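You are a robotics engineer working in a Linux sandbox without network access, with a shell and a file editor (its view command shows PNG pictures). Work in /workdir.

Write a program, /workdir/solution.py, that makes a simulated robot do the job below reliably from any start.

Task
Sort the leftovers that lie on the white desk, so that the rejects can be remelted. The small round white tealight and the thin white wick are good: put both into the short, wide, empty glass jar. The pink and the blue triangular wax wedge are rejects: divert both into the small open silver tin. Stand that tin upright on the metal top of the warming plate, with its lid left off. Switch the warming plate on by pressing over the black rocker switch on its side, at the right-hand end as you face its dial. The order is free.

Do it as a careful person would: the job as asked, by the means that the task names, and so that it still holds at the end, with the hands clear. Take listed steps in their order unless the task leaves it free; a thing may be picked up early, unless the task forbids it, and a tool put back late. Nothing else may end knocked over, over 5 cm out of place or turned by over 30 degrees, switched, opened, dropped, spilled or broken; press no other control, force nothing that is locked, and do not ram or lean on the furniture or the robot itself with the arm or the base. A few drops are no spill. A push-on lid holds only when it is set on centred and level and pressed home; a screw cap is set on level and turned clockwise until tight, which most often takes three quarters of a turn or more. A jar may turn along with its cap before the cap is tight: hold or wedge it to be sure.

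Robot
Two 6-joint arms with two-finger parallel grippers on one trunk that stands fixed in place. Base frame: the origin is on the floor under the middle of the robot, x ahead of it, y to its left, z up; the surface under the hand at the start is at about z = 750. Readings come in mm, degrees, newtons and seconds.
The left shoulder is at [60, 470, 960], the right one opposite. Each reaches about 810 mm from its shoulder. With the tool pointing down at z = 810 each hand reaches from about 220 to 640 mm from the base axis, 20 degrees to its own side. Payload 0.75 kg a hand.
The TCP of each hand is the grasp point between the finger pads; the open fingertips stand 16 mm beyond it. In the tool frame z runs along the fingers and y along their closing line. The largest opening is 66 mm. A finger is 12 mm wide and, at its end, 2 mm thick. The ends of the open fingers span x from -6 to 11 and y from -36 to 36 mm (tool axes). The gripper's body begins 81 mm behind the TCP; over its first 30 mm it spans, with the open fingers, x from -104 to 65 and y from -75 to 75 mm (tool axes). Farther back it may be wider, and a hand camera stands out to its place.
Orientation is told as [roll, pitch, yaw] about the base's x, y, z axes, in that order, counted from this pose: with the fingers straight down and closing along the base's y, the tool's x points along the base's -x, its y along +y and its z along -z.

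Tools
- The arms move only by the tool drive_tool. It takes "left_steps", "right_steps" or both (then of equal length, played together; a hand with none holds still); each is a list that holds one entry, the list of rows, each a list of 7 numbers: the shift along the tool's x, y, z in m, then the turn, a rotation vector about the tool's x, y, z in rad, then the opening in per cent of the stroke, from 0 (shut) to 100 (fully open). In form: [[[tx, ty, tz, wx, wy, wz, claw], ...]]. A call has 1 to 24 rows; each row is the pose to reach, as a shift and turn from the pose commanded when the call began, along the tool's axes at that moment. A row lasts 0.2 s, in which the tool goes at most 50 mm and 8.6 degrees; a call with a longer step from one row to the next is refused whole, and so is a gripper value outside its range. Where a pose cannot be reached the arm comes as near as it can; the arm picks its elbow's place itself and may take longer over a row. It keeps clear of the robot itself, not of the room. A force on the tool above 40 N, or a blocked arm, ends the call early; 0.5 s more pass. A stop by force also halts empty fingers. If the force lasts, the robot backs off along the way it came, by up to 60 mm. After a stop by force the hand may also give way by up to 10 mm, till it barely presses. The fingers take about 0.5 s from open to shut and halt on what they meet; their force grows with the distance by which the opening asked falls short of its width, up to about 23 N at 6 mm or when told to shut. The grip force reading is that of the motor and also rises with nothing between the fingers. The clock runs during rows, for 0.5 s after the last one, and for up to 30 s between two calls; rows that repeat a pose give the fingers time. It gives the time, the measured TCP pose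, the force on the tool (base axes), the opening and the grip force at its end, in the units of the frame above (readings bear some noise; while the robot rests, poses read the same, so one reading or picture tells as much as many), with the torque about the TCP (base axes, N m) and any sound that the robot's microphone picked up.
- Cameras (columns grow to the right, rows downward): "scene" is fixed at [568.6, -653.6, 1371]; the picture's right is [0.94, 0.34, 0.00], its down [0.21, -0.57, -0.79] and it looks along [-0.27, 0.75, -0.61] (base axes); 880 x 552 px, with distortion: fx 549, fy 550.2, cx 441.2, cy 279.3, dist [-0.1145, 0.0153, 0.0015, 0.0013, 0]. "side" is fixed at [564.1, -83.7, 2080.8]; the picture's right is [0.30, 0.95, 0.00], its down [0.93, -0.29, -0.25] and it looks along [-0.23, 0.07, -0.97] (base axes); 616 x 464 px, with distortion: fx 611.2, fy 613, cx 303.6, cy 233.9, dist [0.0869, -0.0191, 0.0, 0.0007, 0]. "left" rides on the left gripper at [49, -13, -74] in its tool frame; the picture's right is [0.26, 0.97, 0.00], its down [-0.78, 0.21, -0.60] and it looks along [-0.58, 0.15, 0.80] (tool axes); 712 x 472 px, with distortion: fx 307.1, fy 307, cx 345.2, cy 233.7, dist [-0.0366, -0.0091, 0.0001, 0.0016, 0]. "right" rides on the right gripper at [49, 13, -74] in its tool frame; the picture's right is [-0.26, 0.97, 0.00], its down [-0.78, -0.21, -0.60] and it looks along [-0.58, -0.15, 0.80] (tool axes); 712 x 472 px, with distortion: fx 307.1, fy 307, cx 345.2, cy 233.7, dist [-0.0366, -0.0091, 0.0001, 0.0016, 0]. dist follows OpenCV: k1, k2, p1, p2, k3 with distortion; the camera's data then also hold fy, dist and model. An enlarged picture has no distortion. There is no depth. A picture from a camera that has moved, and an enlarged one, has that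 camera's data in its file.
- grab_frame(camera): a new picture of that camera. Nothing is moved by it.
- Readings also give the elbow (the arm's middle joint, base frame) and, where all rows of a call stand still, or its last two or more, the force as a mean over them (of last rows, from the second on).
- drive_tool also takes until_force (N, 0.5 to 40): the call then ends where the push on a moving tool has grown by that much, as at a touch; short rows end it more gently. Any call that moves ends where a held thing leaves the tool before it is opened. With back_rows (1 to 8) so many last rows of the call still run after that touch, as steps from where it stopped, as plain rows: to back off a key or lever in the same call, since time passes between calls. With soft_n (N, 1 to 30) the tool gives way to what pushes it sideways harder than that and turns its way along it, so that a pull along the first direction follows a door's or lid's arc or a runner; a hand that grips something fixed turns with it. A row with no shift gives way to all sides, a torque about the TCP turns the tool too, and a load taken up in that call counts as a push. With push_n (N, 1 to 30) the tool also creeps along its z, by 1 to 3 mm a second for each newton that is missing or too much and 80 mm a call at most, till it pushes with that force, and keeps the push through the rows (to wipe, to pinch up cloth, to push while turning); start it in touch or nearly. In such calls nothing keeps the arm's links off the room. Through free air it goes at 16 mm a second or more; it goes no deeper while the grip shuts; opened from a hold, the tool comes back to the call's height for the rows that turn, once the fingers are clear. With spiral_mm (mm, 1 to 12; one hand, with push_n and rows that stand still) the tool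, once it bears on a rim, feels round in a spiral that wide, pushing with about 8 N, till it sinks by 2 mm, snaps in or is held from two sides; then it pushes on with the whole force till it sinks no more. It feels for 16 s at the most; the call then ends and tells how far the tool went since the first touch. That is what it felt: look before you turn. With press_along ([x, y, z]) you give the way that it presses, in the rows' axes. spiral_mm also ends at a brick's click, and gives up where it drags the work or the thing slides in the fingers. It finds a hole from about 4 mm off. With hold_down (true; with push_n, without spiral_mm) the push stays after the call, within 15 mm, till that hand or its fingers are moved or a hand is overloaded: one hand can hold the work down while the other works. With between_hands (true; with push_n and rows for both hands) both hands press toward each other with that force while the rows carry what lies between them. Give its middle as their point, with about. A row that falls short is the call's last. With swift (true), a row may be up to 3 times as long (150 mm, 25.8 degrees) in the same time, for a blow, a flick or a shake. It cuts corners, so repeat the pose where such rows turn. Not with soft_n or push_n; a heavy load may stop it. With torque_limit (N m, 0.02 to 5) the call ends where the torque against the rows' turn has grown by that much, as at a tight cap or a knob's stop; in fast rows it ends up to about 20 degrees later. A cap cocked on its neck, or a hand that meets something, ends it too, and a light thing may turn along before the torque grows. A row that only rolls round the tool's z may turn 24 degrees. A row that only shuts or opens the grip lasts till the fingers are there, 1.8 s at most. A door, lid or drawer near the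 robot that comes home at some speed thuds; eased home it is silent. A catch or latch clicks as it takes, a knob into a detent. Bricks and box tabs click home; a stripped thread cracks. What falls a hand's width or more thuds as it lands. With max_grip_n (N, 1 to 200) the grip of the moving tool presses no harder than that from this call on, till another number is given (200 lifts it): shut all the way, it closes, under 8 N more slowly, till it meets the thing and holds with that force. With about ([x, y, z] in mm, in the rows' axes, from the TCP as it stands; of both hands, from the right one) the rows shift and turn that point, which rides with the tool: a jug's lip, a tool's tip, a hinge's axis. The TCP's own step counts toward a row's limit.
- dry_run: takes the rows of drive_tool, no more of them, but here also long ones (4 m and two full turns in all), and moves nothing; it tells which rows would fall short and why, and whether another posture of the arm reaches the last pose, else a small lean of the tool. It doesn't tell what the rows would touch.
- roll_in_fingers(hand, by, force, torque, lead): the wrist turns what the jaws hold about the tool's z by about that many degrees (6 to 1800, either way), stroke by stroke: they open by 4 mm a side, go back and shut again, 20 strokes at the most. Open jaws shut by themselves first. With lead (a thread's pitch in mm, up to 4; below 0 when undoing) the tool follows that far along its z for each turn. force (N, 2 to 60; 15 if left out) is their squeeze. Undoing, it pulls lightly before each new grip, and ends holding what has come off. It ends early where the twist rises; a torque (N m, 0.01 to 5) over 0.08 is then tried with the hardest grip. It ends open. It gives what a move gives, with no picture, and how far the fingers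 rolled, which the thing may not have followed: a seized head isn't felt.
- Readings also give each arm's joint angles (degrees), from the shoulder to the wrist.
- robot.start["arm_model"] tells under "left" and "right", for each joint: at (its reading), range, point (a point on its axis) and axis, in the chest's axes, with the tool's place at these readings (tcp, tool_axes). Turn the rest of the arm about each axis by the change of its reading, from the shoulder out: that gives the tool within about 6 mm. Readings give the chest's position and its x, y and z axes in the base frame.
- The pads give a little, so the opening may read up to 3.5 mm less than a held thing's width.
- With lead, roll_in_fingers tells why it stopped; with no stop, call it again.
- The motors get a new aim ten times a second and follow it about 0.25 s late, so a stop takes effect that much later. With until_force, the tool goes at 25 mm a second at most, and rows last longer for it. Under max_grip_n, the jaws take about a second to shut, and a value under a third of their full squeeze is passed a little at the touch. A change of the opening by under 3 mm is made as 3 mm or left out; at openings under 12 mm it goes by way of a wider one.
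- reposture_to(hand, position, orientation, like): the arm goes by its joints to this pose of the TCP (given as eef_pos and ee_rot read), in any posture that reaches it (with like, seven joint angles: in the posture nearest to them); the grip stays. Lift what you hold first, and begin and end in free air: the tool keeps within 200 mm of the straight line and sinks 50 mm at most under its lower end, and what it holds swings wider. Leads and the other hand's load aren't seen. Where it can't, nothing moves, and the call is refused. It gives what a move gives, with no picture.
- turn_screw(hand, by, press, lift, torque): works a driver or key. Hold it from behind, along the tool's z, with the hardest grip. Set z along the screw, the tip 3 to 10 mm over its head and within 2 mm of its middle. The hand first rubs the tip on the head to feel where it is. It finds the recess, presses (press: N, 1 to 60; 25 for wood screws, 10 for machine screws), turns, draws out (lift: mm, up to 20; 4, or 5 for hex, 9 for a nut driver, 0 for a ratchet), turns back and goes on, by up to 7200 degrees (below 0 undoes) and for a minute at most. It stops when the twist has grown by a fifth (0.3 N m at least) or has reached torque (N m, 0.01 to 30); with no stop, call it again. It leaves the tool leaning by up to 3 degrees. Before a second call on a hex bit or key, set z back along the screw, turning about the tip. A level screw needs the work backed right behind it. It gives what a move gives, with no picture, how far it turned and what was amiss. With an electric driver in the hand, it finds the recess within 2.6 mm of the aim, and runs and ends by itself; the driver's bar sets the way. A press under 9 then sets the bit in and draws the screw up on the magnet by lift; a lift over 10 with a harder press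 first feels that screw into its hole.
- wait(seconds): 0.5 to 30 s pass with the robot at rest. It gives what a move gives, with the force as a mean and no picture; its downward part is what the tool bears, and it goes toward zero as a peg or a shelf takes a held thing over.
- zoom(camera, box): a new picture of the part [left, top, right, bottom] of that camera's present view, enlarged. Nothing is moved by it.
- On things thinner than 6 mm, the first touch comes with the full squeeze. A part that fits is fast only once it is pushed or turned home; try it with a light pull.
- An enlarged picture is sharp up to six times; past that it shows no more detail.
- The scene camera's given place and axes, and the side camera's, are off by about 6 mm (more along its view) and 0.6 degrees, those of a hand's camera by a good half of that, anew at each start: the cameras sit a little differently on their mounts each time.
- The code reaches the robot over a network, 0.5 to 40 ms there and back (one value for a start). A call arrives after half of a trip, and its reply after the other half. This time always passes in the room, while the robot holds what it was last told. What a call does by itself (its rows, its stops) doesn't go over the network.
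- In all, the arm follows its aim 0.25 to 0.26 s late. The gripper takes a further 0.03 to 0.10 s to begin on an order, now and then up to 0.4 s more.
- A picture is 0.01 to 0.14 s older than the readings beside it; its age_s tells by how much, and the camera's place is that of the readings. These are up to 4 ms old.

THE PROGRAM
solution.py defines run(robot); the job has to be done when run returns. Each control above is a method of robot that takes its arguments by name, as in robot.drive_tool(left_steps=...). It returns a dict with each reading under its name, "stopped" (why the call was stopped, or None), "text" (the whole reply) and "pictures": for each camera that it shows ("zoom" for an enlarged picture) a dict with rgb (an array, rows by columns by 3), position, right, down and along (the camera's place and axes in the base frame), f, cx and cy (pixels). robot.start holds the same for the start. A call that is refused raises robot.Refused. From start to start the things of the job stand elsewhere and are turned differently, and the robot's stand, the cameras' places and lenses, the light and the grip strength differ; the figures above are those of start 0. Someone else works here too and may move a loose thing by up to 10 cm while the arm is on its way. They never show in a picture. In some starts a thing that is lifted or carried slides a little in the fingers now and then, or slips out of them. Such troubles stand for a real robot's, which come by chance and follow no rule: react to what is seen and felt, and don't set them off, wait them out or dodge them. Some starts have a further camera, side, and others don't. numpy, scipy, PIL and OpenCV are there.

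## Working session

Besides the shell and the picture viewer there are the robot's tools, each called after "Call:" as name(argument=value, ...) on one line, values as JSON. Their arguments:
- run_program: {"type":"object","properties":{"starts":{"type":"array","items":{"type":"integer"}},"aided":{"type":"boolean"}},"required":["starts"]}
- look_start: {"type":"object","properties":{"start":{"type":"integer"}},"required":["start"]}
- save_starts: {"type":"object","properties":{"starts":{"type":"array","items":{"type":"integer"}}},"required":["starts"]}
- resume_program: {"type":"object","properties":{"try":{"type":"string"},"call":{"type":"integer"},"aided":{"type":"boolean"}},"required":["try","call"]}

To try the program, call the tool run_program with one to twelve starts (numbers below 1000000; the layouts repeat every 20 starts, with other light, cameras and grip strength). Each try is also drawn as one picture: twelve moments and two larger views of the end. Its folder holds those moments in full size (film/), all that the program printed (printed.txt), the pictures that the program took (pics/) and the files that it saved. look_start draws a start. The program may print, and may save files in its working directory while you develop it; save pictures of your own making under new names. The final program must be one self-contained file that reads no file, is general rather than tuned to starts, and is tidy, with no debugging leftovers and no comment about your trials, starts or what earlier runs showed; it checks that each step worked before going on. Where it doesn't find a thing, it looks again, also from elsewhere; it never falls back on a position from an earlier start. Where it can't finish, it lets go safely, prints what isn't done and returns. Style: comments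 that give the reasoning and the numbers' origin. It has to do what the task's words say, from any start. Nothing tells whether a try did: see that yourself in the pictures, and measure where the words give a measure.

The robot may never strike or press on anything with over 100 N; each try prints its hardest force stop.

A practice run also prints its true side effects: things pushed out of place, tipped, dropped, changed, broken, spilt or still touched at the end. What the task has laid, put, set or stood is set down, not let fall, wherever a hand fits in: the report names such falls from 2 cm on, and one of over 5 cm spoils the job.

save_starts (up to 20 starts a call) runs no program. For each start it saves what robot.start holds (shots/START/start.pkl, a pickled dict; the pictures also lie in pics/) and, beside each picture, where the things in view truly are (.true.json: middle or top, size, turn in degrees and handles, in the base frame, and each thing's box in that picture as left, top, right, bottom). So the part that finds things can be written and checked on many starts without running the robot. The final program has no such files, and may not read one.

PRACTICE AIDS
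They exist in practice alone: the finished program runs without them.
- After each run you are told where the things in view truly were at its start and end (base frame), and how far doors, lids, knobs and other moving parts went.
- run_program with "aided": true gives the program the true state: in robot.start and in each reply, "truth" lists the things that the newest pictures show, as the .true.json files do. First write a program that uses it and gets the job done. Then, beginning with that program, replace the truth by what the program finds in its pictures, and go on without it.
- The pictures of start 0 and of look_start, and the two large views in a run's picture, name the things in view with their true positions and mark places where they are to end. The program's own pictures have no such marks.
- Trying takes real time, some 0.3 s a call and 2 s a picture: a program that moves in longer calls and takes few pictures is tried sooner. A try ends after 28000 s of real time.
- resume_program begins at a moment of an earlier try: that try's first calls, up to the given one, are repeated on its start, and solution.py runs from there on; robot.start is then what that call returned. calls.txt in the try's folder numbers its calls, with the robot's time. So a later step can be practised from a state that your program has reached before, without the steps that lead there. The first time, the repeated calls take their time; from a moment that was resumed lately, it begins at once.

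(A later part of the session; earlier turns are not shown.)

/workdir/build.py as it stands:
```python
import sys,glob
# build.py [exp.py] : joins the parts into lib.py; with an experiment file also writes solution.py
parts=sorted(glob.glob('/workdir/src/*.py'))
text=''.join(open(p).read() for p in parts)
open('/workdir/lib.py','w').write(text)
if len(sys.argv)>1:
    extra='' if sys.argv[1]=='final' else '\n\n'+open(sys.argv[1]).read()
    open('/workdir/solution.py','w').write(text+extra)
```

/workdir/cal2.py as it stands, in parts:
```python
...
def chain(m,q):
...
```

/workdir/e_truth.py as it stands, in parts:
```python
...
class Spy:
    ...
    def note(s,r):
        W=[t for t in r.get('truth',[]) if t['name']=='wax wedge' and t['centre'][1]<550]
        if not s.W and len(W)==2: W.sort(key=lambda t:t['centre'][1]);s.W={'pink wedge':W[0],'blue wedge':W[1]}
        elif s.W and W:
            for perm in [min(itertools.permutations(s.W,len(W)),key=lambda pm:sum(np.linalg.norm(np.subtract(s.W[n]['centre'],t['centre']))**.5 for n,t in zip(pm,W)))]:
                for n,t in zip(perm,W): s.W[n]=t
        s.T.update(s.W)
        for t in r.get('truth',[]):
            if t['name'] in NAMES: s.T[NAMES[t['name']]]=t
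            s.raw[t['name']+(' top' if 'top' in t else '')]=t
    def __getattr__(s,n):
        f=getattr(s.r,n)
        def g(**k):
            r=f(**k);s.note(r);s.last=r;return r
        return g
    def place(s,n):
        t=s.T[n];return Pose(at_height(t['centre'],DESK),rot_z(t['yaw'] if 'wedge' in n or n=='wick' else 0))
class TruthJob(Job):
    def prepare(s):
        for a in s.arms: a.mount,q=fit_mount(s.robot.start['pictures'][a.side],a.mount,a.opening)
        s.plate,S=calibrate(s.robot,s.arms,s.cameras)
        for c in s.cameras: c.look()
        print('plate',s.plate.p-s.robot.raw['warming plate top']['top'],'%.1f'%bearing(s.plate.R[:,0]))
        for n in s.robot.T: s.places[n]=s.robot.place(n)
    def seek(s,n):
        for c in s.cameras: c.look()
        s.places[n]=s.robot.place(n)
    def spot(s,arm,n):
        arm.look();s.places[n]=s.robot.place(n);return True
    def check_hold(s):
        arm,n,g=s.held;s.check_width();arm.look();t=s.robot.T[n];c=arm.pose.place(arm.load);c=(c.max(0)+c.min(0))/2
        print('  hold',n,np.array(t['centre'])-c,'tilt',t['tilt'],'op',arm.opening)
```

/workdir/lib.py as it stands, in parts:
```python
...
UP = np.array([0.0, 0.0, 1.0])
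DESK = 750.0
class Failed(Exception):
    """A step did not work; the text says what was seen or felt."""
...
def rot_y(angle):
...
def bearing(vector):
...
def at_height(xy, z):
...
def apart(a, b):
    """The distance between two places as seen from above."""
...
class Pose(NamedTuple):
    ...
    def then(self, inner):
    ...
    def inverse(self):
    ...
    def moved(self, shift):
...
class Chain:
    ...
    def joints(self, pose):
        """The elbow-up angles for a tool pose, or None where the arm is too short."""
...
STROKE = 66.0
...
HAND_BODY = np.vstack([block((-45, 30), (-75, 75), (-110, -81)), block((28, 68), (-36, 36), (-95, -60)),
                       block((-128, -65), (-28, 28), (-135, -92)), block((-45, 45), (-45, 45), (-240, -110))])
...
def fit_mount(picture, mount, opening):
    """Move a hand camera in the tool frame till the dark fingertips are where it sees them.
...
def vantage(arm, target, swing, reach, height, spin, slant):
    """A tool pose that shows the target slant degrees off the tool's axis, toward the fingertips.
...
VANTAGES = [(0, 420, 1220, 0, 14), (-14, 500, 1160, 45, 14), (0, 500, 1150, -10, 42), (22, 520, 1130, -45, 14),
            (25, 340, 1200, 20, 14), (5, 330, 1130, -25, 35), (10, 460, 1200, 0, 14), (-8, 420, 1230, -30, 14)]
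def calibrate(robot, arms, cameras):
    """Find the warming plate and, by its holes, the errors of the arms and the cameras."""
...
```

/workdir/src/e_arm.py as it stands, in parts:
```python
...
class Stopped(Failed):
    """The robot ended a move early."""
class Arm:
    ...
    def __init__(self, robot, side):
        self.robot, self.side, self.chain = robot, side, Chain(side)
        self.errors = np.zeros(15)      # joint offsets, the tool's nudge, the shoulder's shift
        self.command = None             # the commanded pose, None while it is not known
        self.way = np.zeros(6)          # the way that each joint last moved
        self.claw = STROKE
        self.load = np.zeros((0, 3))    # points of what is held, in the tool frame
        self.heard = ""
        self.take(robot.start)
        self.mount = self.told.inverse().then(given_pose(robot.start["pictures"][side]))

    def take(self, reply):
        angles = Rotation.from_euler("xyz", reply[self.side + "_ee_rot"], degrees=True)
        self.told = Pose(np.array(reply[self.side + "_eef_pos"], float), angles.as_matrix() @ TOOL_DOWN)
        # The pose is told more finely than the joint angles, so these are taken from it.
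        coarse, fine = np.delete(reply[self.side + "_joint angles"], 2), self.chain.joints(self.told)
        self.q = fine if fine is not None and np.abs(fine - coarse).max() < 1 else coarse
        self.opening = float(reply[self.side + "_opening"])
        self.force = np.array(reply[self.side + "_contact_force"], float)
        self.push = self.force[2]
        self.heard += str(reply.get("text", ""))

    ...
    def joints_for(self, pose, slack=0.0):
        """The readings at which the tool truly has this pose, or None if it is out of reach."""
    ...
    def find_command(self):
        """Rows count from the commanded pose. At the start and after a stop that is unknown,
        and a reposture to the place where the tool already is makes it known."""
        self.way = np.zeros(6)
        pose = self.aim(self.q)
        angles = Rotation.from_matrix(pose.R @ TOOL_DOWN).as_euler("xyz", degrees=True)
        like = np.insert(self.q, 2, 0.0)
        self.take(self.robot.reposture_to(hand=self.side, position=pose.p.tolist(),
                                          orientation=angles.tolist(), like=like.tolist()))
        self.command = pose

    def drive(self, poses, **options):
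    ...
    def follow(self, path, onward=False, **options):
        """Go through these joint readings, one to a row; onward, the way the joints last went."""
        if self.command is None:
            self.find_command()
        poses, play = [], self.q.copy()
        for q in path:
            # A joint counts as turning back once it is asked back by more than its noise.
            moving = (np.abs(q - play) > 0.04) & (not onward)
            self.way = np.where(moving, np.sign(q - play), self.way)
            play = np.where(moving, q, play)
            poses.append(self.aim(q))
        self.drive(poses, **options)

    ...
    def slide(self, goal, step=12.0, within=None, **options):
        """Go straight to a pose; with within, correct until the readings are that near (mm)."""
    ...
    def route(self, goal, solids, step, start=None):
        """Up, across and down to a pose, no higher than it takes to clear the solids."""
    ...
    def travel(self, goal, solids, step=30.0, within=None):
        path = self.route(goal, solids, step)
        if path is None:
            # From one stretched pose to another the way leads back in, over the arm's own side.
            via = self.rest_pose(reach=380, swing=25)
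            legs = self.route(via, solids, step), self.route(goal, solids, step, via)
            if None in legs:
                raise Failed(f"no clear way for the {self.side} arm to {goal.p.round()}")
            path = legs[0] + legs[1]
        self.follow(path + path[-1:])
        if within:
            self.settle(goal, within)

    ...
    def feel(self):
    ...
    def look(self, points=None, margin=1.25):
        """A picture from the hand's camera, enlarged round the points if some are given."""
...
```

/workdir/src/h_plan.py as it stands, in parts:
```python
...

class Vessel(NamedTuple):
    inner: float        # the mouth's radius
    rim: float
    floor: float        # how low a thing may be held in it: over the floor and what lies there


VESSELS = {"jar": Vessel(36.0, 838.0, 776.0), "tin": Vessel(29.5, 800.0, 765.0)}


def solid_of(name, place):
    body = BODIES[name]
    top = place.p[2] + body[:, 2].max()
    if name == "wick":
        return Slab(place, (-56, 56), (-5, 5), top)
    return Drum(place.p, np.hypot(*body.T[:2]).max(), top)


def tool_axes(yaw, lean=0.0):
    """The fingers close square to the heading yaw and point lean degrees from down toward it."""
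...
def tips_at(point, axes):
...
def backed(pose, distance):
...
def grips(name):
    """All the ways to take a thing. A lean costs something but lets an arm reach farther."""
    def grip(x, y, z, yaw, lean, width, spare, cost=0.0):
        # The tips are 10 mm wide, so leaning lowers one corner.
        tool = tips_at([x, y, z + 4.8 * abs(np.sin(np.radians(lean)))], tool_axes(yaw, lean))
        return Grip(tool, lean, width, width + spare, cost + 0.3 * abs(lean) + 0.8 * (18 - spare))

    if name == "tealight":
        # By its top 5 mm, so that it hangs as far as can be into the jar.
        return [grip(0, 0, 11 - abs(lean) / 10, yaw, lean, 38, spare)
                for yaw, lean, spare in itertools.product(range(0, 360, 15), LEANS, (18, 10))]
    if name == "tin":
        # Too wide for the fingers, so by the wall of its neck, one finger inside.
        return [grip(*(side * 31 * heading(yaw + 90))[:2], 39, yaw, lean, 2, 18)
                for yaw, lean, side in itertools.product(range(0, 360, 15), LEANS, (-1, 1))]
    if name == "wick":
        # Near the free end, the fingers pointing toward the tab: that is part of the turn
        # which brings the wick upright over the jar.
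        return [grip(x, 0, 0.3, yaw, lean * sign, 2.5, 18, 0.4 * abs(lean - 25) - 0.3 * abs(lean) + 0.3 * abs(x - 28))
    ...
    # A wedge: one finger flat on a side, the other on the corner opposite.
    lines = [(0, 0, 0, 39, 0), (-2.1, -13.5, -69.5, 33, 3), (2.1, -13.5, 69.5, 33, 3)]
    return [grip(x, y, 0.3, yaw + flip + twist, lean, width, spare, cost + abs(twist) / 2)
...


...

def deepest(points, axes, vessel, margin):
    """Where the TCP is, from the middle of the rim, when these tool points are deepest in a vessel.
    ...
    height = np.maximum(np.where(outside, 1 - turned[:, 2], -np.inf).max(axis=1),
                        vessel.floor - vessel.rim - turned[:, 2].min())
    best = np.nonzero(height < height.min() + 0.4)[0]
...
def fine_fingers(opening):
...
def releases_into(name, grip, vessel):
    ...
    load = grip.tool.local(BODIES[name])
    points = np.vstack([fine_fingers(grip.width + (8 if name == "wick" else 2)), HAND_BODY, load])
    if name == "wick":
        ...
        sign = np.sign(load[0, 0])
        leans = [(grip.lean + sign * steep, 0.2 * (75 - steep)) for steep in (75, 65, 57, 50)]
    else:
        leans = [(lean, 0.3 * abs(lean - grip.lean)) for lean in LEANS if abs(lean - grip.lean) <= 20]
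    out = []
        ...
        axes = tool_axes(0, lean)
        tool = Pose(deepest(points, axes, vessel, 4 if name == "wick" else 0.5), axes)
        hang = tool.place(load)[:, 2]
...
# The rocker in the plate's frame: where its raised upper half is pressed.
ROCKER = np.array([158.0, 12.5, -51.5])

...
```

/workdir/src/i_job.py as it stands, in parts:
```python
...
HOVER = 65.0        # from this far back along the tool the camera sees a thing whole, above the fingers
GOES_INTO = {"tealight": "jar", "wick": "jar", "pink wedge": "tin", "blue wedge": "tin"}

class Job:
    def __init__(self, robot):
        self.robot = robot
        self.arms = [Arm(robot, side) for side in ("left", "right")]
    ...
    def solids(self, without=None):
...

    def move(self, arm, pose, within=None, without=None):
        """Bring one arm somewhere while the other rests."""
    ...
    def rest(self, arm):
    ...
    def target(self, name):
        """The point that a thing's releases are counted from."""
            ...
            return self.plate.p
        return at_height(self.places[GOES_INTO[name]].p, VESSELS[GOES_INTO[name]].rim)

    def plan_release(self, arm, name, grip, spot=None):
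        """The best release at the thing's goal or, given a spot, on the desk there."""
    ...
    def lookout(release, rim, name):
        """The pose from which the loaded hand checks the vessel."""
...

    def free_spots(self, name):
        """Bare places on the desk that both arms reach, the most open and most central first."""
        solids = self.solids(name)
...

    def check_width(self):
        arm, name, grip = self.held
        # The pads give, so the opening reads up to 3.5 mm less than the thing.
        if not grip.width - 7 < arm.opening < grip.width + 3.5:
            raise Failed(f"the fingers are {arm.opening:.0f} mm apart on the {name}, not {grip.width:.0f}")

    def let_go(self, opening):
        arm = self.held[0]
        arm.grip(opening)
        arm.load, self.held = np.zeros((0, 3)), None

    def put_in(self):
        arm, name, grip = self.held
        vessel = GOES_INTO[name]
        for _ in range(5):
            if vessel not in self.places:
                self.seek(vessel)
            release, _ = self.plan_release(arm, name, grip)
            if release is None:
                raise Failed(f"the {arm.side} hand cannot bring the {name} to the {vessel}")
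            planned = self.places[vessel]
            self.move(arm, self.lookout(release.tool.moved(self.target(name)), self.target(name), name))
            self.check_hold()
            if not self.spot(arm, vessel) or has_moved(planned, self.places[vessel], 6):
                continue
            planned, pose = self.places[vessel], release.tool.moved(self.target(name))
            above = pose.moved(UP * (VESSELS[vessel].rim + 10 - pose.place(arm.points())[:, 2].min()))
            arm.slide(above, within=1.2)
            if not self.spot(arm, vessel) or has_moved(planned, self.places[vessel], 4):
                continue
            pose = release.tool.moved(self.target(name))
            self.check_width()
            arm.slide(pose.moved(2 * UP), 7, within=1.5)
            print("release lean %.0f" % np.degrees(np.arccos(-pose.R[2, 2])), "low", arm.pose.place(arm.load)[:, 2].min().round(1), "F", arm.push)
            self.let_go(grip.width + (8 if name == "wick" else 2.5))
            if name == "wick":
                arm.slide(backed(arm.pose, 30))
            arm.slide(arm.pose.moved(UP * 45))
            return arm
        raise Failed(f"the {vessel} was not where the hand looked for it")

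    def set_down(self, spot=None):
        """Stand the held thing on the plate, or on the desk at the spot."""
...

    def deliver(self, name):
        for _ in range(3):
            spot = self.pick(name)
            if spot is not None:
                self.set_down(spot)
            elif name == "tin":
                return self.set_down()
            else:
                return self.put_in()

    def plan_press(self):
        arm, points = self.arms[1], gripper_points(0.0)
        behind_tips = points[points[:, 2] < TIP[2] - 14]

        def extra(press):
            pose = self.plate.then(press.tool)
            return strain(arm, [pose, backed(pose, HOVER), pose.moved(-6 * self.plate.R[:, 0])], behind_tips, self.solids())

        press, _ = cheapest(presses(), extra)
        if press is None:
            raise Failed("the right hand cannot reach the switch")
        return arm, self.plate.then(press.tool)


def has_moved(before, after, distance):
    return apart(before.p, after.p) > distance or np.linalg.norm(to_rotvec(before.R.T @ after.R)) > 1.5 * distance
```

View /tmp/a.png

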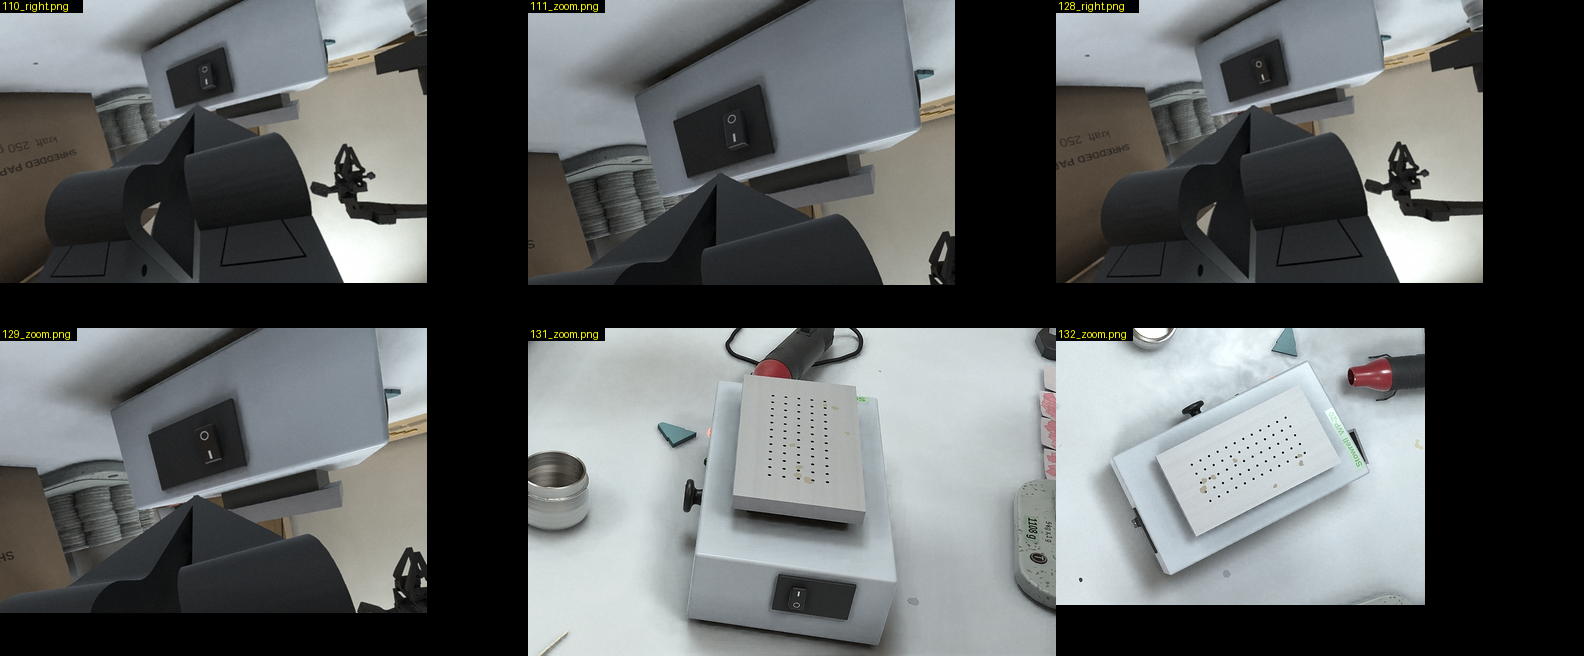

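View /tmp/b.png

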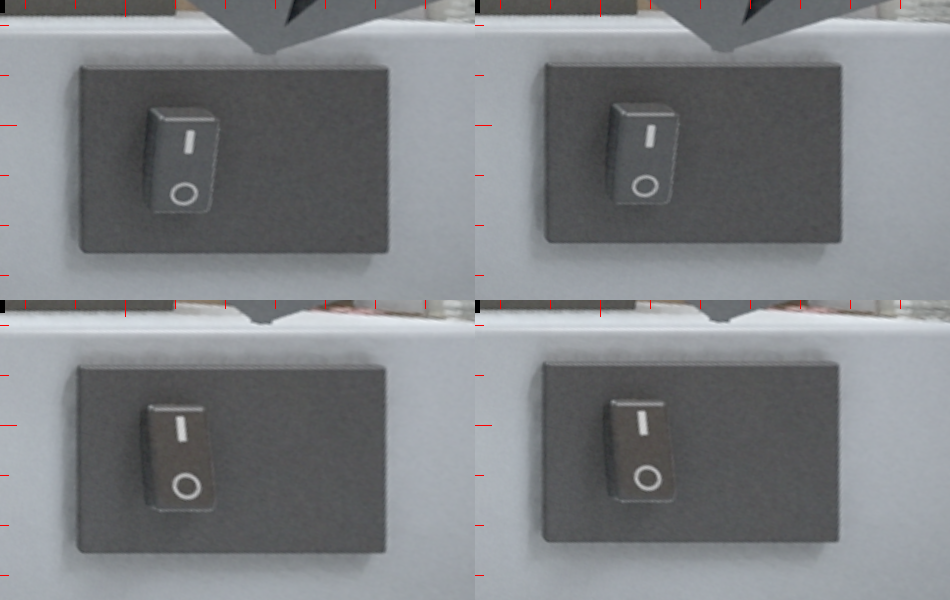

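```bash
cd /workdir && df -h . | tail -1 && python3 - <<'E'
p='src/h_plan.py';s=open(p).read()
a=s.index('class Vessel(');b=s.index('def solid_of(')
s=s[:a]+'''class Vessel(NamedTuple):
    inner: float        # the radius at which the fingers meet the mouth
    rim: float          # above its foot
    depth: float        # how far below the rim a thing may be held, over what already lies in there


VESSELS = {"jar": Vessel(34.5, 88.0, 62.0), "tin": Vessel(28.6, 50.0, 33.0)}
# How much wider than a thing the fingers open to let it go, and the room left beside them then.
LET_GO = {"tealight": (3.0, 0.0), "wick": (9.0, 3.0), "pink wedge": (5.0, 1.2), "blue wedge": (5.0, 1.2)}


'''+s[b:]
s=s.replace("vessel.floor - vessel.rim - turned[:, 2].min()","-vessel.depth - turned[:, 2].min()")
s=s.replace('''    points = np.vstack([fine_fingers(grip.width + (8 if name == "wick" else 2)), HAND_BODY, load])''','''    wider, margin = LET_GO[name]
    points = np.vstack([fine_fingers(grip.width + wider), HAND_BODY, load])''')
s=s.replace('''deepest(points, axes, vessel, 4 if name == "wick" else 0.5)''','deepest(points, axes, vessel, margin)')
s=s.replace('''        leans = [(grip.lean + sign * steep, 0.2 * (75 - steep)) for steep in (75, 65, 57, 50)]''','''        leans = [(grip.lean + sign * steep, 0.5 * (70 - steep)) for steep in (70, 62, 55, 50)]''')
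s=s.replace('''(lean, 0.3 * abs(lean - grip.lean))''','''(lean, 0.6 * abs(lean - grip.lean))''')
s=s.replace('''lines = [(0, 0, 0, 39, 0), (-2.1, -13.5, -69.5, 33, 3), (2.1, -13.5, 69.5, 33, 3)]''','''lines = [(0, 0, 0, 39, 0), (-2.1, -12.0, -69.5, 34.5, 6), (2.1, -12.0, 69.5, 34.5, 6)]''')
s=s.replace("ROCKER = np.array([158.0, 12.5, -51.5])","ROCKER = np.array([161.5, 9.5, -51.0])")
open(p,'w').write(s)
p='src/e_arm.py';s=open(p).read()
s=s.replace('''                self.command = None
                raise Stopped(''','''                # The robot now holds about the pose that it reads; travel() makes that exact.
                self.command, self.way, self.unsure = self.told, np.zeros(6), True
                raise Stopped(''')
s=s.replace('''        self.command = None             # the commanded pose, None while it is not known
''','')
s=s.replace('''        self.take(robot.start)
''','''        self.take(robot.start)
        self.command, self.unsure = self.told, True     # the commanded pose; whether it is a guess
''')
s=s.replace('''        if self.command is None:
            self.find_command()
''','')
s=s.replace("        self.command = pose\n","        self.command, self.unsure = pose, False\n")
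s=s.replace('''        path = self.route(goal, solids, step)
''','''        if self.unsure:
            self.find_command()
        path = self.route(goal, solids, step)
''')
s=s.replace("        self.push = self.force[2]\n","")
open(p,'w').write(s)

p='src/i_job.py';s=open(p).read()
s=s.replace('''        return at_height(self.places[GOES_INTO[name]].p, VESSELS[GOES_INTO[name]].rim)''','''        return self.places[GOES_INTO[name]].p + UP * VESSELS[GOES_INTO[name]].rim''')
a=s.index('    def check_width(');b=s.index('    def set_down(')
s=s[:a]+'''    def check_width(self):
        arm, name, grip = self.held
        # The pads give, so the opening reads less than the thing; shut on nothing it reads zero.
        if not max(grip.width - 7, 0.5) < arm.opening < grip.width + 4:
            raise Failed(f"the fingers are {arm.opening:.1f} mm apart on the {name}, not {grip.width:.0f}")

    def let_go(self, opening):
        arm = self.held[0]
        arm.grip(opening)
        arm.load, self.held = np.zeros((0, 3)), None

    def over_vessel(self):
        """Carry the held thing to just over its vessel; returns the pose to let it go at."""
        arm, name, grip = self.held
        vessel = GOES_INTO[name]
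        for _ in range(5):
            if vessel not in self.places:
                self.seek(vessel)
            release, _ = self.plan_release(arm, name, grip)
            if release is None:
                raise Failed(f"the {arm.side} hand cannot bring the {name} to the {vessel}")
            planned, rim = self.places[vessel], self.target(name)
            self.move(arm, self.lookout(release.tool.moved(rim), rim, name))
            self.check_hold()
            if not self.spot(arm, vessel) or has_moved(planned, self.places[vessel], 6):
                continue
            planned, rim = self.places[vessel], self.target(name)
            pose = release.tool.moved(rim)
            arm.travel(pose.moved(UP * (rim[2] + 12 - pose.place(arm.points())[:, 2].min())),
                       self.solids(), 15, within=1.2)
            if self.spot(arm, vessel) and not has_moved(planned, self.places[vessel], 4):
                return release.tool.moved(self.target(name))
        raise Failed(f"the {vessel} was not where the hand looked for it")

    def put_in(self):
        arm, name, grip = self.held
        pose = self.over_vessel()
        self.check_width()
        arm.slide(pose.moved(UP), 7)
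        print("release lean %.0f" % np.degrees(np.arccos(-pose.R[2, 2])), "low", arm.pose.place(arm.load)[:, 2].min().round(1), "err", (arm.pose.p - pose.p).round(1))
        width = arm.opening
        self.let_go(width + 1.5 + LET_GO[name][0])
        if name == "wick":
            arm.slide(backed(arm.pose, 30), 8)
        else:
            # Fingers that have opened against the rim would lift the vessel, so they shut a
            # little before they rise. If they cannot, the thing is still between them.
            arm.grip(width - 12)
            if arm.opening > width - 6:
                arm.slide(arm.pose.moved(5 * UP))
                arm.grip(width + 8)
                arm.grip(width - 12)
        arm.slide(arm.pose.moved(45 * UP), 10)
        return arm

'''+s[b:]
a=s.index('    def deliver(');b=s.index('    def plan_press(')
s=s[:a]+'''    def deliver(self, name):
        for _ in range(3):
            spot = self.pick(name)
            if spot is None:
                arm = self.set_down() if name == "tin" else self.put_in()
                return self.check_delivered(arm, name)
            self.set_down(spot)

    def recover(self):
        """After a mishap: stand a thing that is still held on the desk, and lift the hands clear."""
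        if self.held:
            arm, name, grip = self.held
            print("recover", name, arm.opening, arm.pose.p.round())
            if arm.opening > 0.5 and arm.pose.place(arm.load)[:, 2].min() > DESK + 12:
                try:
                    arm.feel()
                    self.check_width()
                    arm.slide(arm.pose.moved(15 * UP))
                    self.set_down(self.free_spots(name, arm)[0])
                except (Failed, IndexError) as trouble:
                    print(trouble)
            if self.held:
                self.let_go(grip.opening)
        for arm in self.arms:
            if arm.pose.p[2] < 960:
                arm.slide(backed(arm.pose, 25), 8)
                arm.slide(arm.pose.moved(30 * UP))

    def switch_on(self):
        arm, pose = self.plan_press()
        inward = -self.plate.R[:, 0]
        arm.claw = 0.0
        self.move(arm, backed(pose, HOVER), within=1.5)
        pose = pose.moved(self.find_switch(arm))
        arm.slide(pose.moved(-9 * inward), 10, within=1.2)
        arm.slide(pose.moved(-5 * inward))
        arm.heard = ""
        # The rocker snaps over within 3 mm; 8 allows for all errors and presses with under 10 N.
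        for depth in range(-2, 9, 2):
            arm.slide(pose.moved(depth * inward), onward=True)
            print("press", depth, self.plate.R.T @ (arm.pose.p - pose.p), "click" in arm.heard)
            if "click" in arm.heard:
                break
        arm.slide(pose.moved(-15 * inward), 8)
        arm.slide(backed(pose, HOVER))
        self.check_lamp(arm)

    def attempt(self, name):
        for _ in range(4):
            try:
                self.switch_on() if name == "switch" else self.deliver(name)
                self.done.add(name)
                return
            except Failed as trouble:
                print(f"{name}: {trouble}")
                self.recover()

'''+s[b:]
s=s.replace('''    def free_spots(self, name):
        """Bare places on the desk that both arms reach, the most open and most central first."""''','''    def free_spots(self, name, arm=None):
        """Bare places on the desk that both arms reach, the most open and most central first."""''')
s=s.replace('''    def move(self, arm,''','''    def overviews(self):
        """Pictures of the whole desk, from the fixed cameras and from each free hand."""
        free = [arm for arm in self.arms if not len(arm.load)]
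        for arm in free:
            self.rest(arm)
        views = [camera.look(np.array([[x, y + side, DESK] for x in AREA[:, 0] for side in (-150, 150)]), 1.0)
                 for camera in self.cameras for y in (-280, 0, 280)]
        for arm in free:
            arm.claw = STROKE
            for x, y, lean in OVERVIEWS[arm.side]:
                axes = rot_y(-lean) @ tool_axes(arm.chain.sign * 15)
                pose = backed(tips_at([x, y, DESK], axes), 290)
                arm.travel(pose, self.solids(), 45)
                views.append(arm.look())
            self.rest(arm)
        return views

    def move(self, arm,''')
s=s.replace('''

class Job:''','''AREA = np.array([[185.0, -440.0], [690.0, 440.0]])      # the part of the desk that is searched
# Where each hand looks down at it: x, y and the lean toward +x. Each sees a strip across the desk.
OVERVIEWS = {"left": [(280, 240, 0), (420, 240, 5), (420, 20, 15), (280, 20, 0)],
             "right": [(280, -230, 0), (430, -230, 5), (580, -230, 20), (350, -40, 10)]}


class Job:''')
open(p,'w').write(s)
E
python3 - <<'E'
p='/workdir/e_truth.py';s=open(p).read()
s=s.replace('''        s.T.update(s.W)
''','''        old=dict(s.T);s.T.update(s.W)
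''').replace('''    def __getattr__''','''        for n,t in old.items():
            d=np.subtract(s.T[n]['centre'],t['centre'])
            if np.linalg.norm(d)>6 and s.job and n!=s.job.last_held and n not in s.job.done: print('  MOVED',n,d,'t',r.get('time_s'),[int(np.linalg.norm(a.pose.p-t['centre'])) for a in s.job.arms],'doing',s.job.doing)
    job=None
    def __getattr__''')
a=s.index('class TruthJob')
s=s[:a]+'''LOG=[]
def keep(j,tag,v,arm=None):
    d=dict(v.__dict__,pose=tuple(v.pose),rgb=cv2.imencode('.png',v.rgb.astype(np.uint8))[1],free=cv2.imencode('.png',v.free)[1],grey=None)
    LOG.append(dict(tag=tag,view=d,T=dict(j.robot.T),plate=tuple(j.plate),arm=arm and (arm.side,tuple(arm.pose),arm.opening,arm.load),held=j.held and (j.held[1],tuple(j.held[2].tool)),done=set(j.done)));return v
class TruthJob(Job):
    last_held=doing=None
    def prepare(s):
        s.robot.job=s
        for a in s.arms: a.mount,q=fit_mount(s.robot.start['pictures'][a.side],a.mount,a.opening)
        s.plate,S=calibrate(s.robot,s.arms,s.cameras)
        print('plate',s.plate.p-s.robot.raw['warming plate top']['top'],'%.1f'%bearing(s.plate.R[:,0]))
        for v in s.overviews(): keep(s,'survey',v)
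        for n in s.robot.T: s.places[n]=s.robot.place(n)
    def pick(s,n):
        s.doing=n;s.last_held=None;return Job.pick(s,n)
    def check_width(s):
        s.last_held=s.held[1];Job.check_width(s)
    def seek(s,n):
        for v in s.overviews(): keep(s,'resurvey',v)
        print('  seek',n,s.robot.T[n]['centre'],s.robot.T[n]['tilt'])
        s.places[n]=s.robot.place(n)
    def spot(s,arm,n):
        keep(s,'spot '+n,arm.look(),arm);s.places[n]=s.robot.place(n);return True
    def check_hold(s):
        arm,n,g=s.held;s.check_width();keep(s,'hold '+n,arm.look(),arm);t=s.robot.T[n];c=arm.pose.then(g.tool.inverse()).place([0,0,t['size'][2]/2])
        e=(np.array(t['centre'])-c)@arm.pose.R
        if np.abs(e).max()>4: print('  hold',n,e,'tilt',t['tilt'],'op',arm.opening)
    def check_delivered(s,arm,n):
        v='tin' if n=='tin' else GOES_INTO[n];p=s.places[v].p;arm.claw=STROKE;yaw=bearing(p-arm.chain.shoulder)
        for lean in (-8,10,25,40):
            g=backed(tips_at(p+UP*VESSELS[v].rim,tool_axes(yaw,lean)),HOVER+15)
            if arm.joints_for(g) is not None: s.move(arm,g);keep(s,'check '+n,arm.look(),arm);break
        t=s.robot.T[n];print('==',n,np.array(t['centre'])-(s.robot.T[v]['centre'] if n!='tin' else s.plate.p),t['tilt'])
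        if n!='tin' and apart(t['centre'],s.robot.T[v]['centre'])>30: raise Failed('missed')
    def find_switch(s,arm):
        keep(s,'switch',arm.look(),arm);return np.zeros(3)
    def check_lamp(s,arm,tag='lamp on'):
        lamp=s.plate.place([-100,-83,-60]);s.move(arm,vantage(arm,lamp,*VANTAGES[0]));keep(s,tag,arm.look(lamp+np.array([[-50,-50,-50],[50,50,50]])),arm)
def run(robot):
    robot=Spy(robot);j=TruthJob(robot)
    try:
        j.prepare();j.check_lamp(j.arms[1],'lamp off')
        for n in ('tealight','wick','pink wedge','blue wedge','tin','switch'): j.attempt(n)
        for v in j.overviews(): keep(j,'final',v)
    finally: pickle.dump(LOG,open('log.pkl','wb'))
'''
open(p,'w').write(s)
p='/workdir/src/i_job.py';s=open(p).read()
import re
s=re.sub(r'\n *print\("touch".*','',s);s=re.sub(r'\n *print\("press".*','',s)
s=s.replace('''        arm.slide(pose.moved(-15 * inward), 8)''','''        print("press", depth, self.plate.R.T @ (arm.pose.p - pose.p), "click" in arm.heard)
        arm.slide(pose.moved(-15 * inward), 8)''')
open(p,'w').write(s)
E
python3 build.py e_truth.py; cat > t_ov.py <<'E'
from t_plan import *
j=job(0)
for a in j.arms:
    for x,y,lean in OVERVIEWS[a.side]:
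        p=backed(tips_at([x,y,DESK],rot_y(-lean)@tool_axes(a.chain.sign*15)),290);print(a.side,p.p,a.joints_for(p),a.chain.joints(p))
E
python3 t_ov.py
```

```text
/dev/vda        252G  1.8G   80G   3% /
left [ 283.  239. 1056.] [46. -7. 99.  0. 88. 31.] [46. -7. 99.  0. 88. 31.]
left [ 397.  239. 1055.] [36.  7. 83. -3. 87. 21.] [36.  7. 83. -3. 87. 21.]
left [ 344.   19. 1047.] [ 63.  33.  45. -13.  95.  46.] [ 63.  33.  45. -13.  95.  46.]
left [ 283.   19. 1056.] [ 64.  33.  42.   0. 105.  49.] [ 64.  33.  42.   0. 105.  49.]
right [ 283. -229. 1056.] [47. -6. 97.  0. 88. 32.] [47. -6. 97.  0. 88. 32.]
right [ 407. -229. 1055.] [36.  9. 79. -3. 88. 21.] [36.  9. 79. -3. 88. 21.]
right [ 479. -229. 1039.] [ 35.  13.  79. -12.  71.  22.] [ 35.  13.  79. -12.  71.  22.]
right [ 300.  -39. 1052.] [64. 25. 57. -9. 94. 49.] [64. 25. 57. -9. 94. 49.]
```

```bash
cd /workdir && ls && wc -l src/*.py e_truth.py && cat build.py && cat src/a_geom.py src/c_view.py
```

```text
__pycache__
build.py
cal1.py
cal2.py
dev.py
e_cal.py
e_common.py
e_p1.py
e_p2.py
e_p3.py
e_set.py
e_truth.py
fing.py
fr1.py
geo.py
grid0.py
kin.py
kin0.py
lib.py
mont.py
pics
pnp0.py
runs
shots
solution.py
src
start0
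t_cal0.py
t_cal1.py
t_cal2.py
t_ov.py
t_plan.py
t_press.py
t_prof.py
t_sw.py
t_tip.py
tab.py
  154 src/a_geom.py
   95 src/c_view.py
   90 src/d_room.py
  228 src/e_arm.py
  249 src/f_calib.py
  200 src/h_plan.py
  316 src/i_job.py
   71 e_truth.py
 1403 total
import sys,glob
# build.py [exp.py] : joins the parts into lib.py; with an experiment file also writes solution.py
parts=sorted(glob.glob('/workdir/src/*.py'))
text=''.join(open(p).read() for p in parts)
open('/workdir/lib.py','w').write(text)
if len(sys.argv)>1:
    extra='' if sys.argv[1]=='final' else '\n\n'+open(sys.argv[1]).read()
    open('/workdir/solution.py','w').write(text+extra)
"""Sort the candle leftovers, stand the tin on the warming plate and switch the plate on.

Lengths are in mm and angles in degrees, in the robot's base frame unless said otherwise.
"""
import functools
import itertools
from typing import NamedTuple

import cv2
import numpy as np
from scipy import ndimage, optimize, spatial
from scipy.spatial.transform import Rotation

UP = np.array([0.0, 0.0, 1.0])
DESK = 750.0


class Failed(Exception):
    """A step did not work; the text says what was seen or felt."""


# ------------------------------------------------------------------------------------------
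# Poses and the arm's kinematics
# ------------------------------------------------------------------------------------------

def rot_x(angle):
    c, s = np.cos(np.radians(angle)), np.sin(np.radians(angle))
    return np.array([[1, 0, 0], [0, c, -s], [0, s, c]])


def rot_y(angle):
    c, s = np.cos(np.radians(angle)), np.sin(np.radians(angle))
    return np.array([[c, 0, s], [0, 1, 0], [-s, 0, c]])


def rot_z(angle):
    c, s = np.cos(np.radians(angle)), np.sin(np.radians(angle))
    return np.array([[c, -s, 0], [s, c, 0], [0, 0, 1]])


def from_rotvec(vector):
    return cv2.Rodrigues(np.radians(np.asarray(vector, float)))[0]


def to_rotvec(matrix):
    return np.degrees(Rotation.from_matrix(matrix).as_rotvec())


def heading(angle):
    return rot_z(angle)[:, 0]


def bearing(vector):
    return np.degrees(np.arctan2(vector[1], vector[0]))


def unit(vector):
    return vector / np.linalg.norm(vector, axis=-1, keepdims=True)


def at_height(xy, z):
    xy = np.asarray(xy, float)[..., :2]
    return np.concatenate([xy, np.full(xy.shape[:-1] + (1,), float(z))], axis=-1)


def apart(a, b):
    """The distance between two places as seen from above."""
    return float(np.hypot(a[0] - b[0], a[1] - b[1]))


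class Pose(NamedTuple):
    """A frame: its origin and its axes as columns."""
    p: np.ndarray
    R: np.ndarray

    def place(self, points):
        return np.asarray(points, float) @ self.R.T + self.p

    def local(self, points):
        return (np.asarray(points, float) - self.p) @ self.R

    def then(self, inner):
        return Pose(self.place(inner.p), self.R @ inner.R)

    def inverse(self):
        return Pose(-self.p @ self.R, self.R.T)

    def moved(self, shift):
        return Pose(self.p + shift, self.R)

    def nudged(self, six):
        """This frame shifted by six[:3] and turned by six[3:], both in its own axes."""
        return Pose(self.place(six[:3]), self.R @ from_rotvec(six[3:]))


ORIGIN = Pose(np.zeros(3), np.eye(3))
TOOL_DOWN = np.diag([-1.0, 1.0, -1.0])      # the tool's axes at roll = pitch = yaw = 0


class Chain:
    """One arm's six joints. The lengths are those between the axes in the robot's arm_model."""
    UPPER, FORE, HAND, BEND = 305.85, 300.0, 199.75, 11.23
    # Narrower than the joints' ranges: near full stretch friction alone reads as almost the
    # 40 N that stops a call, and near a straight wrist the two roll joints swing wildly.
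    LOW = np.array([-150, -95, 38, -120, 14, -168])
    HIGH = np.array([150, 66, 160, 120, 121, 168])

    def __init__(self, side):
        self.sign = 1 if side == "right" else -1
        self.shoulder = np.array([60.0, -470.0 * self.sign, 959.9])

    def links(self, q):
        swing = rot_z(self.sign * q[0])
        elbow = self.shoulder + swing @ rot_y(q[1] + self.BEND)[:, 2] * self.UPPER
        fore = swing @ rot_y(q[1] + q[2] - 90)
        wrist = elbow + fore[:, 0] * self.FORE
        rolled = fore @ rot_x(self.sign * q[3])
        axes = rolled @ rot_y(q[4]) @ rot_x(self.sign * q[5]) @ rot_y(90)
        return elbow, wrist, rolled, Pose(wrist + axes[:, 2] * self.HAND, axes)

    def pose(self, q):
        return self.links(q)[3]

    def joints(self, pose):
        """The elbow-up angles for a tool pose, or None where the arm is too short."""
        wrist = pose.p - pose.R[:, 2] * self.HAND - self.shoulder
        cosine = (wrist @ wrist - self.UPPER ** 2 - self.FORE ** 2) / (2 * self.UPPER * self.FORE)
        if abs(cosine) > 1:
            return None
        fold = np.arccos(cosine)
        lean = (np.arctan2(np.hypot(*wrist[:2]), wrist[2])
                - np.arctan2(self.FORE * np.sin(fold), self.UPPER + self.FORE * cosine))
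        swing, lift, bend = bearing(wrist), np.degrees(lean) - self.BEND, np.degrees(fold) + self.BEND
        m = (rot_z(swing) @ rot_y(lift + bend - 90)).T @ pose.R @ rot_y(-90)
        return np.array([self.sign * swing, lift, bend,
                         self.sign * np.degrees(np.arctan2(m[1, 0], -m[2, 0])),
                         np.degrees(np.arccos(np.clip(m[0, 0], -1, 1))),
                         self.sign * np.degrees(np.arctan2(m[0, 1], m[0, 2]))])

    def weight_torques(self, q):
        """N m that the links' weight (0.8, 0.75 and 0.85 kg) puts on each joint."""
        elbow, wrist, rolled, tool = self.links(q)
        side = rot_z(self.sign * q[0])[:, 1]
        axes = [UP, side, side, self.sign * rolled[:, 0], rolled[:, 1], tool.R[:, 2]]
        pivots = [self.shoulder, self.shoulder, elbow, wrist, wrist, wrist]
        masses = [(0.3 * self.shoulder + 0.7 * elbow, 0.8, 2), ((elbow + wrist) / 2, 0.75, 3),
                  (tool.p - 120 * tool.R[:, 2], 0.85, 6)]
        torques = np.zeros(6)
        for (centre, kg, carried_by), j in itertools.product(masses, range(6)):
            if j < carried_by:
                x, y = (centre - pivots[j])[:2] / 1000
                torques[j] += 9.81 * kg * (axes[j][1] * x - axes[j][0] * y)
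        return torques


# ------------------------------------------------------------------------------------------
# Pictures
# ------------------------------------------------------------------------------------------

def given_pose(picture):
    """A camera's frame (right, down, along) as its picture tells it."""
    axes = np.column_stack([picture["right"], picture["down"], picture["along"]])
    return Pose(np.array(picture["position"], float), Rotation.from_matrix(axes).as_matrix())


def sample(image, uv):
    """An image's values at fractional pixel places; uv has any shape that ends in 2."""
    return ndimage.map_coordinates(image, [uv[..., 1], uv[..., 0]], order=1, mode="nearest")


class Sheet(NamedTuple):
    """A picture redrawn as if seen from straight above: rows run along x, columns along y."""
    rgb: np.ndarray
    seen: np.ndarray
    corner: np.ndarray
    step: float

    def xy(self, rows_and_columns):
        return self.corner + self.step * np.asarray(rows_and_columns, float)


class View:
    """A picture with its lens, the camera's pose and the pixels that show the room."""

    def __init__(self, picture, pose):
        self.rgb = np.asarray(picture["rgb"], np.float32)
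        self.grey = self.rgb.mean(axis=2)
        self.focal = np.array([picture["f"], picture.get("fy") or picture["f"]], float)
        self.centre = np.array([picture["cx"], picture["cy"]], float)
        self.dist = np.array(picture.get("dist", np.zeros(5)), float)
        self.pose = pose
        self.free = np.ones(self.grey.shape, np.uint8)

    def project(self, points, pose=None):
        local = (pose or self.pose).local(points)
        # Points behind or far beside the camera are held where the lens model still rises.
        flat = np.clip(local[..., :2] / np.maximum(local[..., 2:], 1.0), -1.45, 1.45)
        x, y = flat[..., 0], flat[..., 1]
        k1, k2, p1, p2, k3 = self.dist
        r2 = x * x + y * y
        gain = 1 + r2 * (k1 + r2 * (k2 + r2 * k3))
        bent = np.stack([x * gain + 2 * p1 * x * y + p2 * (r2 + 2 * x * x),
                         y * gain + 2 * p2 * x * y + p1 * (r2 + 2 * y * y)], axis=-1)
        return bent * self.focal + self.centre

    def shows(self, uv):
        height, width = self.free.shape
        u, v = np.rint(uv[..., 0]).astype(int), np.rint(uv[..., 1]).astype(int)
        inside = (u > 1) & (v > 1) & (u < width - 2) & (v < height - 2)
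        return inside & (self.free[v.clip(0, height - 1), u.clip(0, width - 1)] > 0)

    def hide(self, points, margin=0):
        """Mark what a convex body with these corners covers."""
        hull = cv2.convexHull(np.rint(self.project(points)).astype(np.int32))
        cv2.fillConvexPoly(self.free, hull, 0)
        if margin:
            cv2.polylines(self.free, [hull], True, 0, 2 * int(margin) + 1)

    def pixel_size(self, point):
        """The mm that one pixel covers at this point, square to the line of sight."""
        offset = self.pose.local(point)
        return float(max(offset[2], 1.0) / self.focal[0])

    def sheet(self, low, high, z, step):
        """The level plane at z between two corners, at step mm to the pixel."""
        low = np.asarray(low, float)[:2]
        size = np.ceil((np.asarray(high)[:2] - low) / step).astype(int)
        uv = self.project(at_height(low + step * np.moveaxis(np.indices(size), 0, -1), z))
        shrink = step / self.pixel_size(at_height(low + step * size / 2, z))
        source = cv2.GaussianBlur(self.rgb, (0, 0), 0.4 * shrink) if shrink > 1.3 else self.rgb
        rgb = cv2.remap(source, uv.astype(np.float32), None, cv2.INTER_LINEAR,
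                        borderMode=cv2.BORDER_REPLICATE)
        return Sheet(rgb, self.shows(uv), low, step)


def peaks(score, spacing, least):
    """Rows and columns of a map's local maxima above least, best first, to a part of a pixel."""
    top = (score == ndimage.maximum_filter(score, int(spacing) | 1)) & (score > least)
    top[[0, -1]] = top[:, [0, -1]] = False
    r, c = np.nonzero(top)
    order = np.argsort(-score[r, c])
    r, c = r[order], c[order]

    def vertex(before, after):
        return 0.5 * (after - before) / np.maximum(2 * score[r, c] - before - after, 1e-9)

    return np.column_stack([r + vertex(score[r - 1, c], score[r + 1, c]),
                            c + vertex(score[r, c - 1], score[r, c + 1])]), score[r, c]
```

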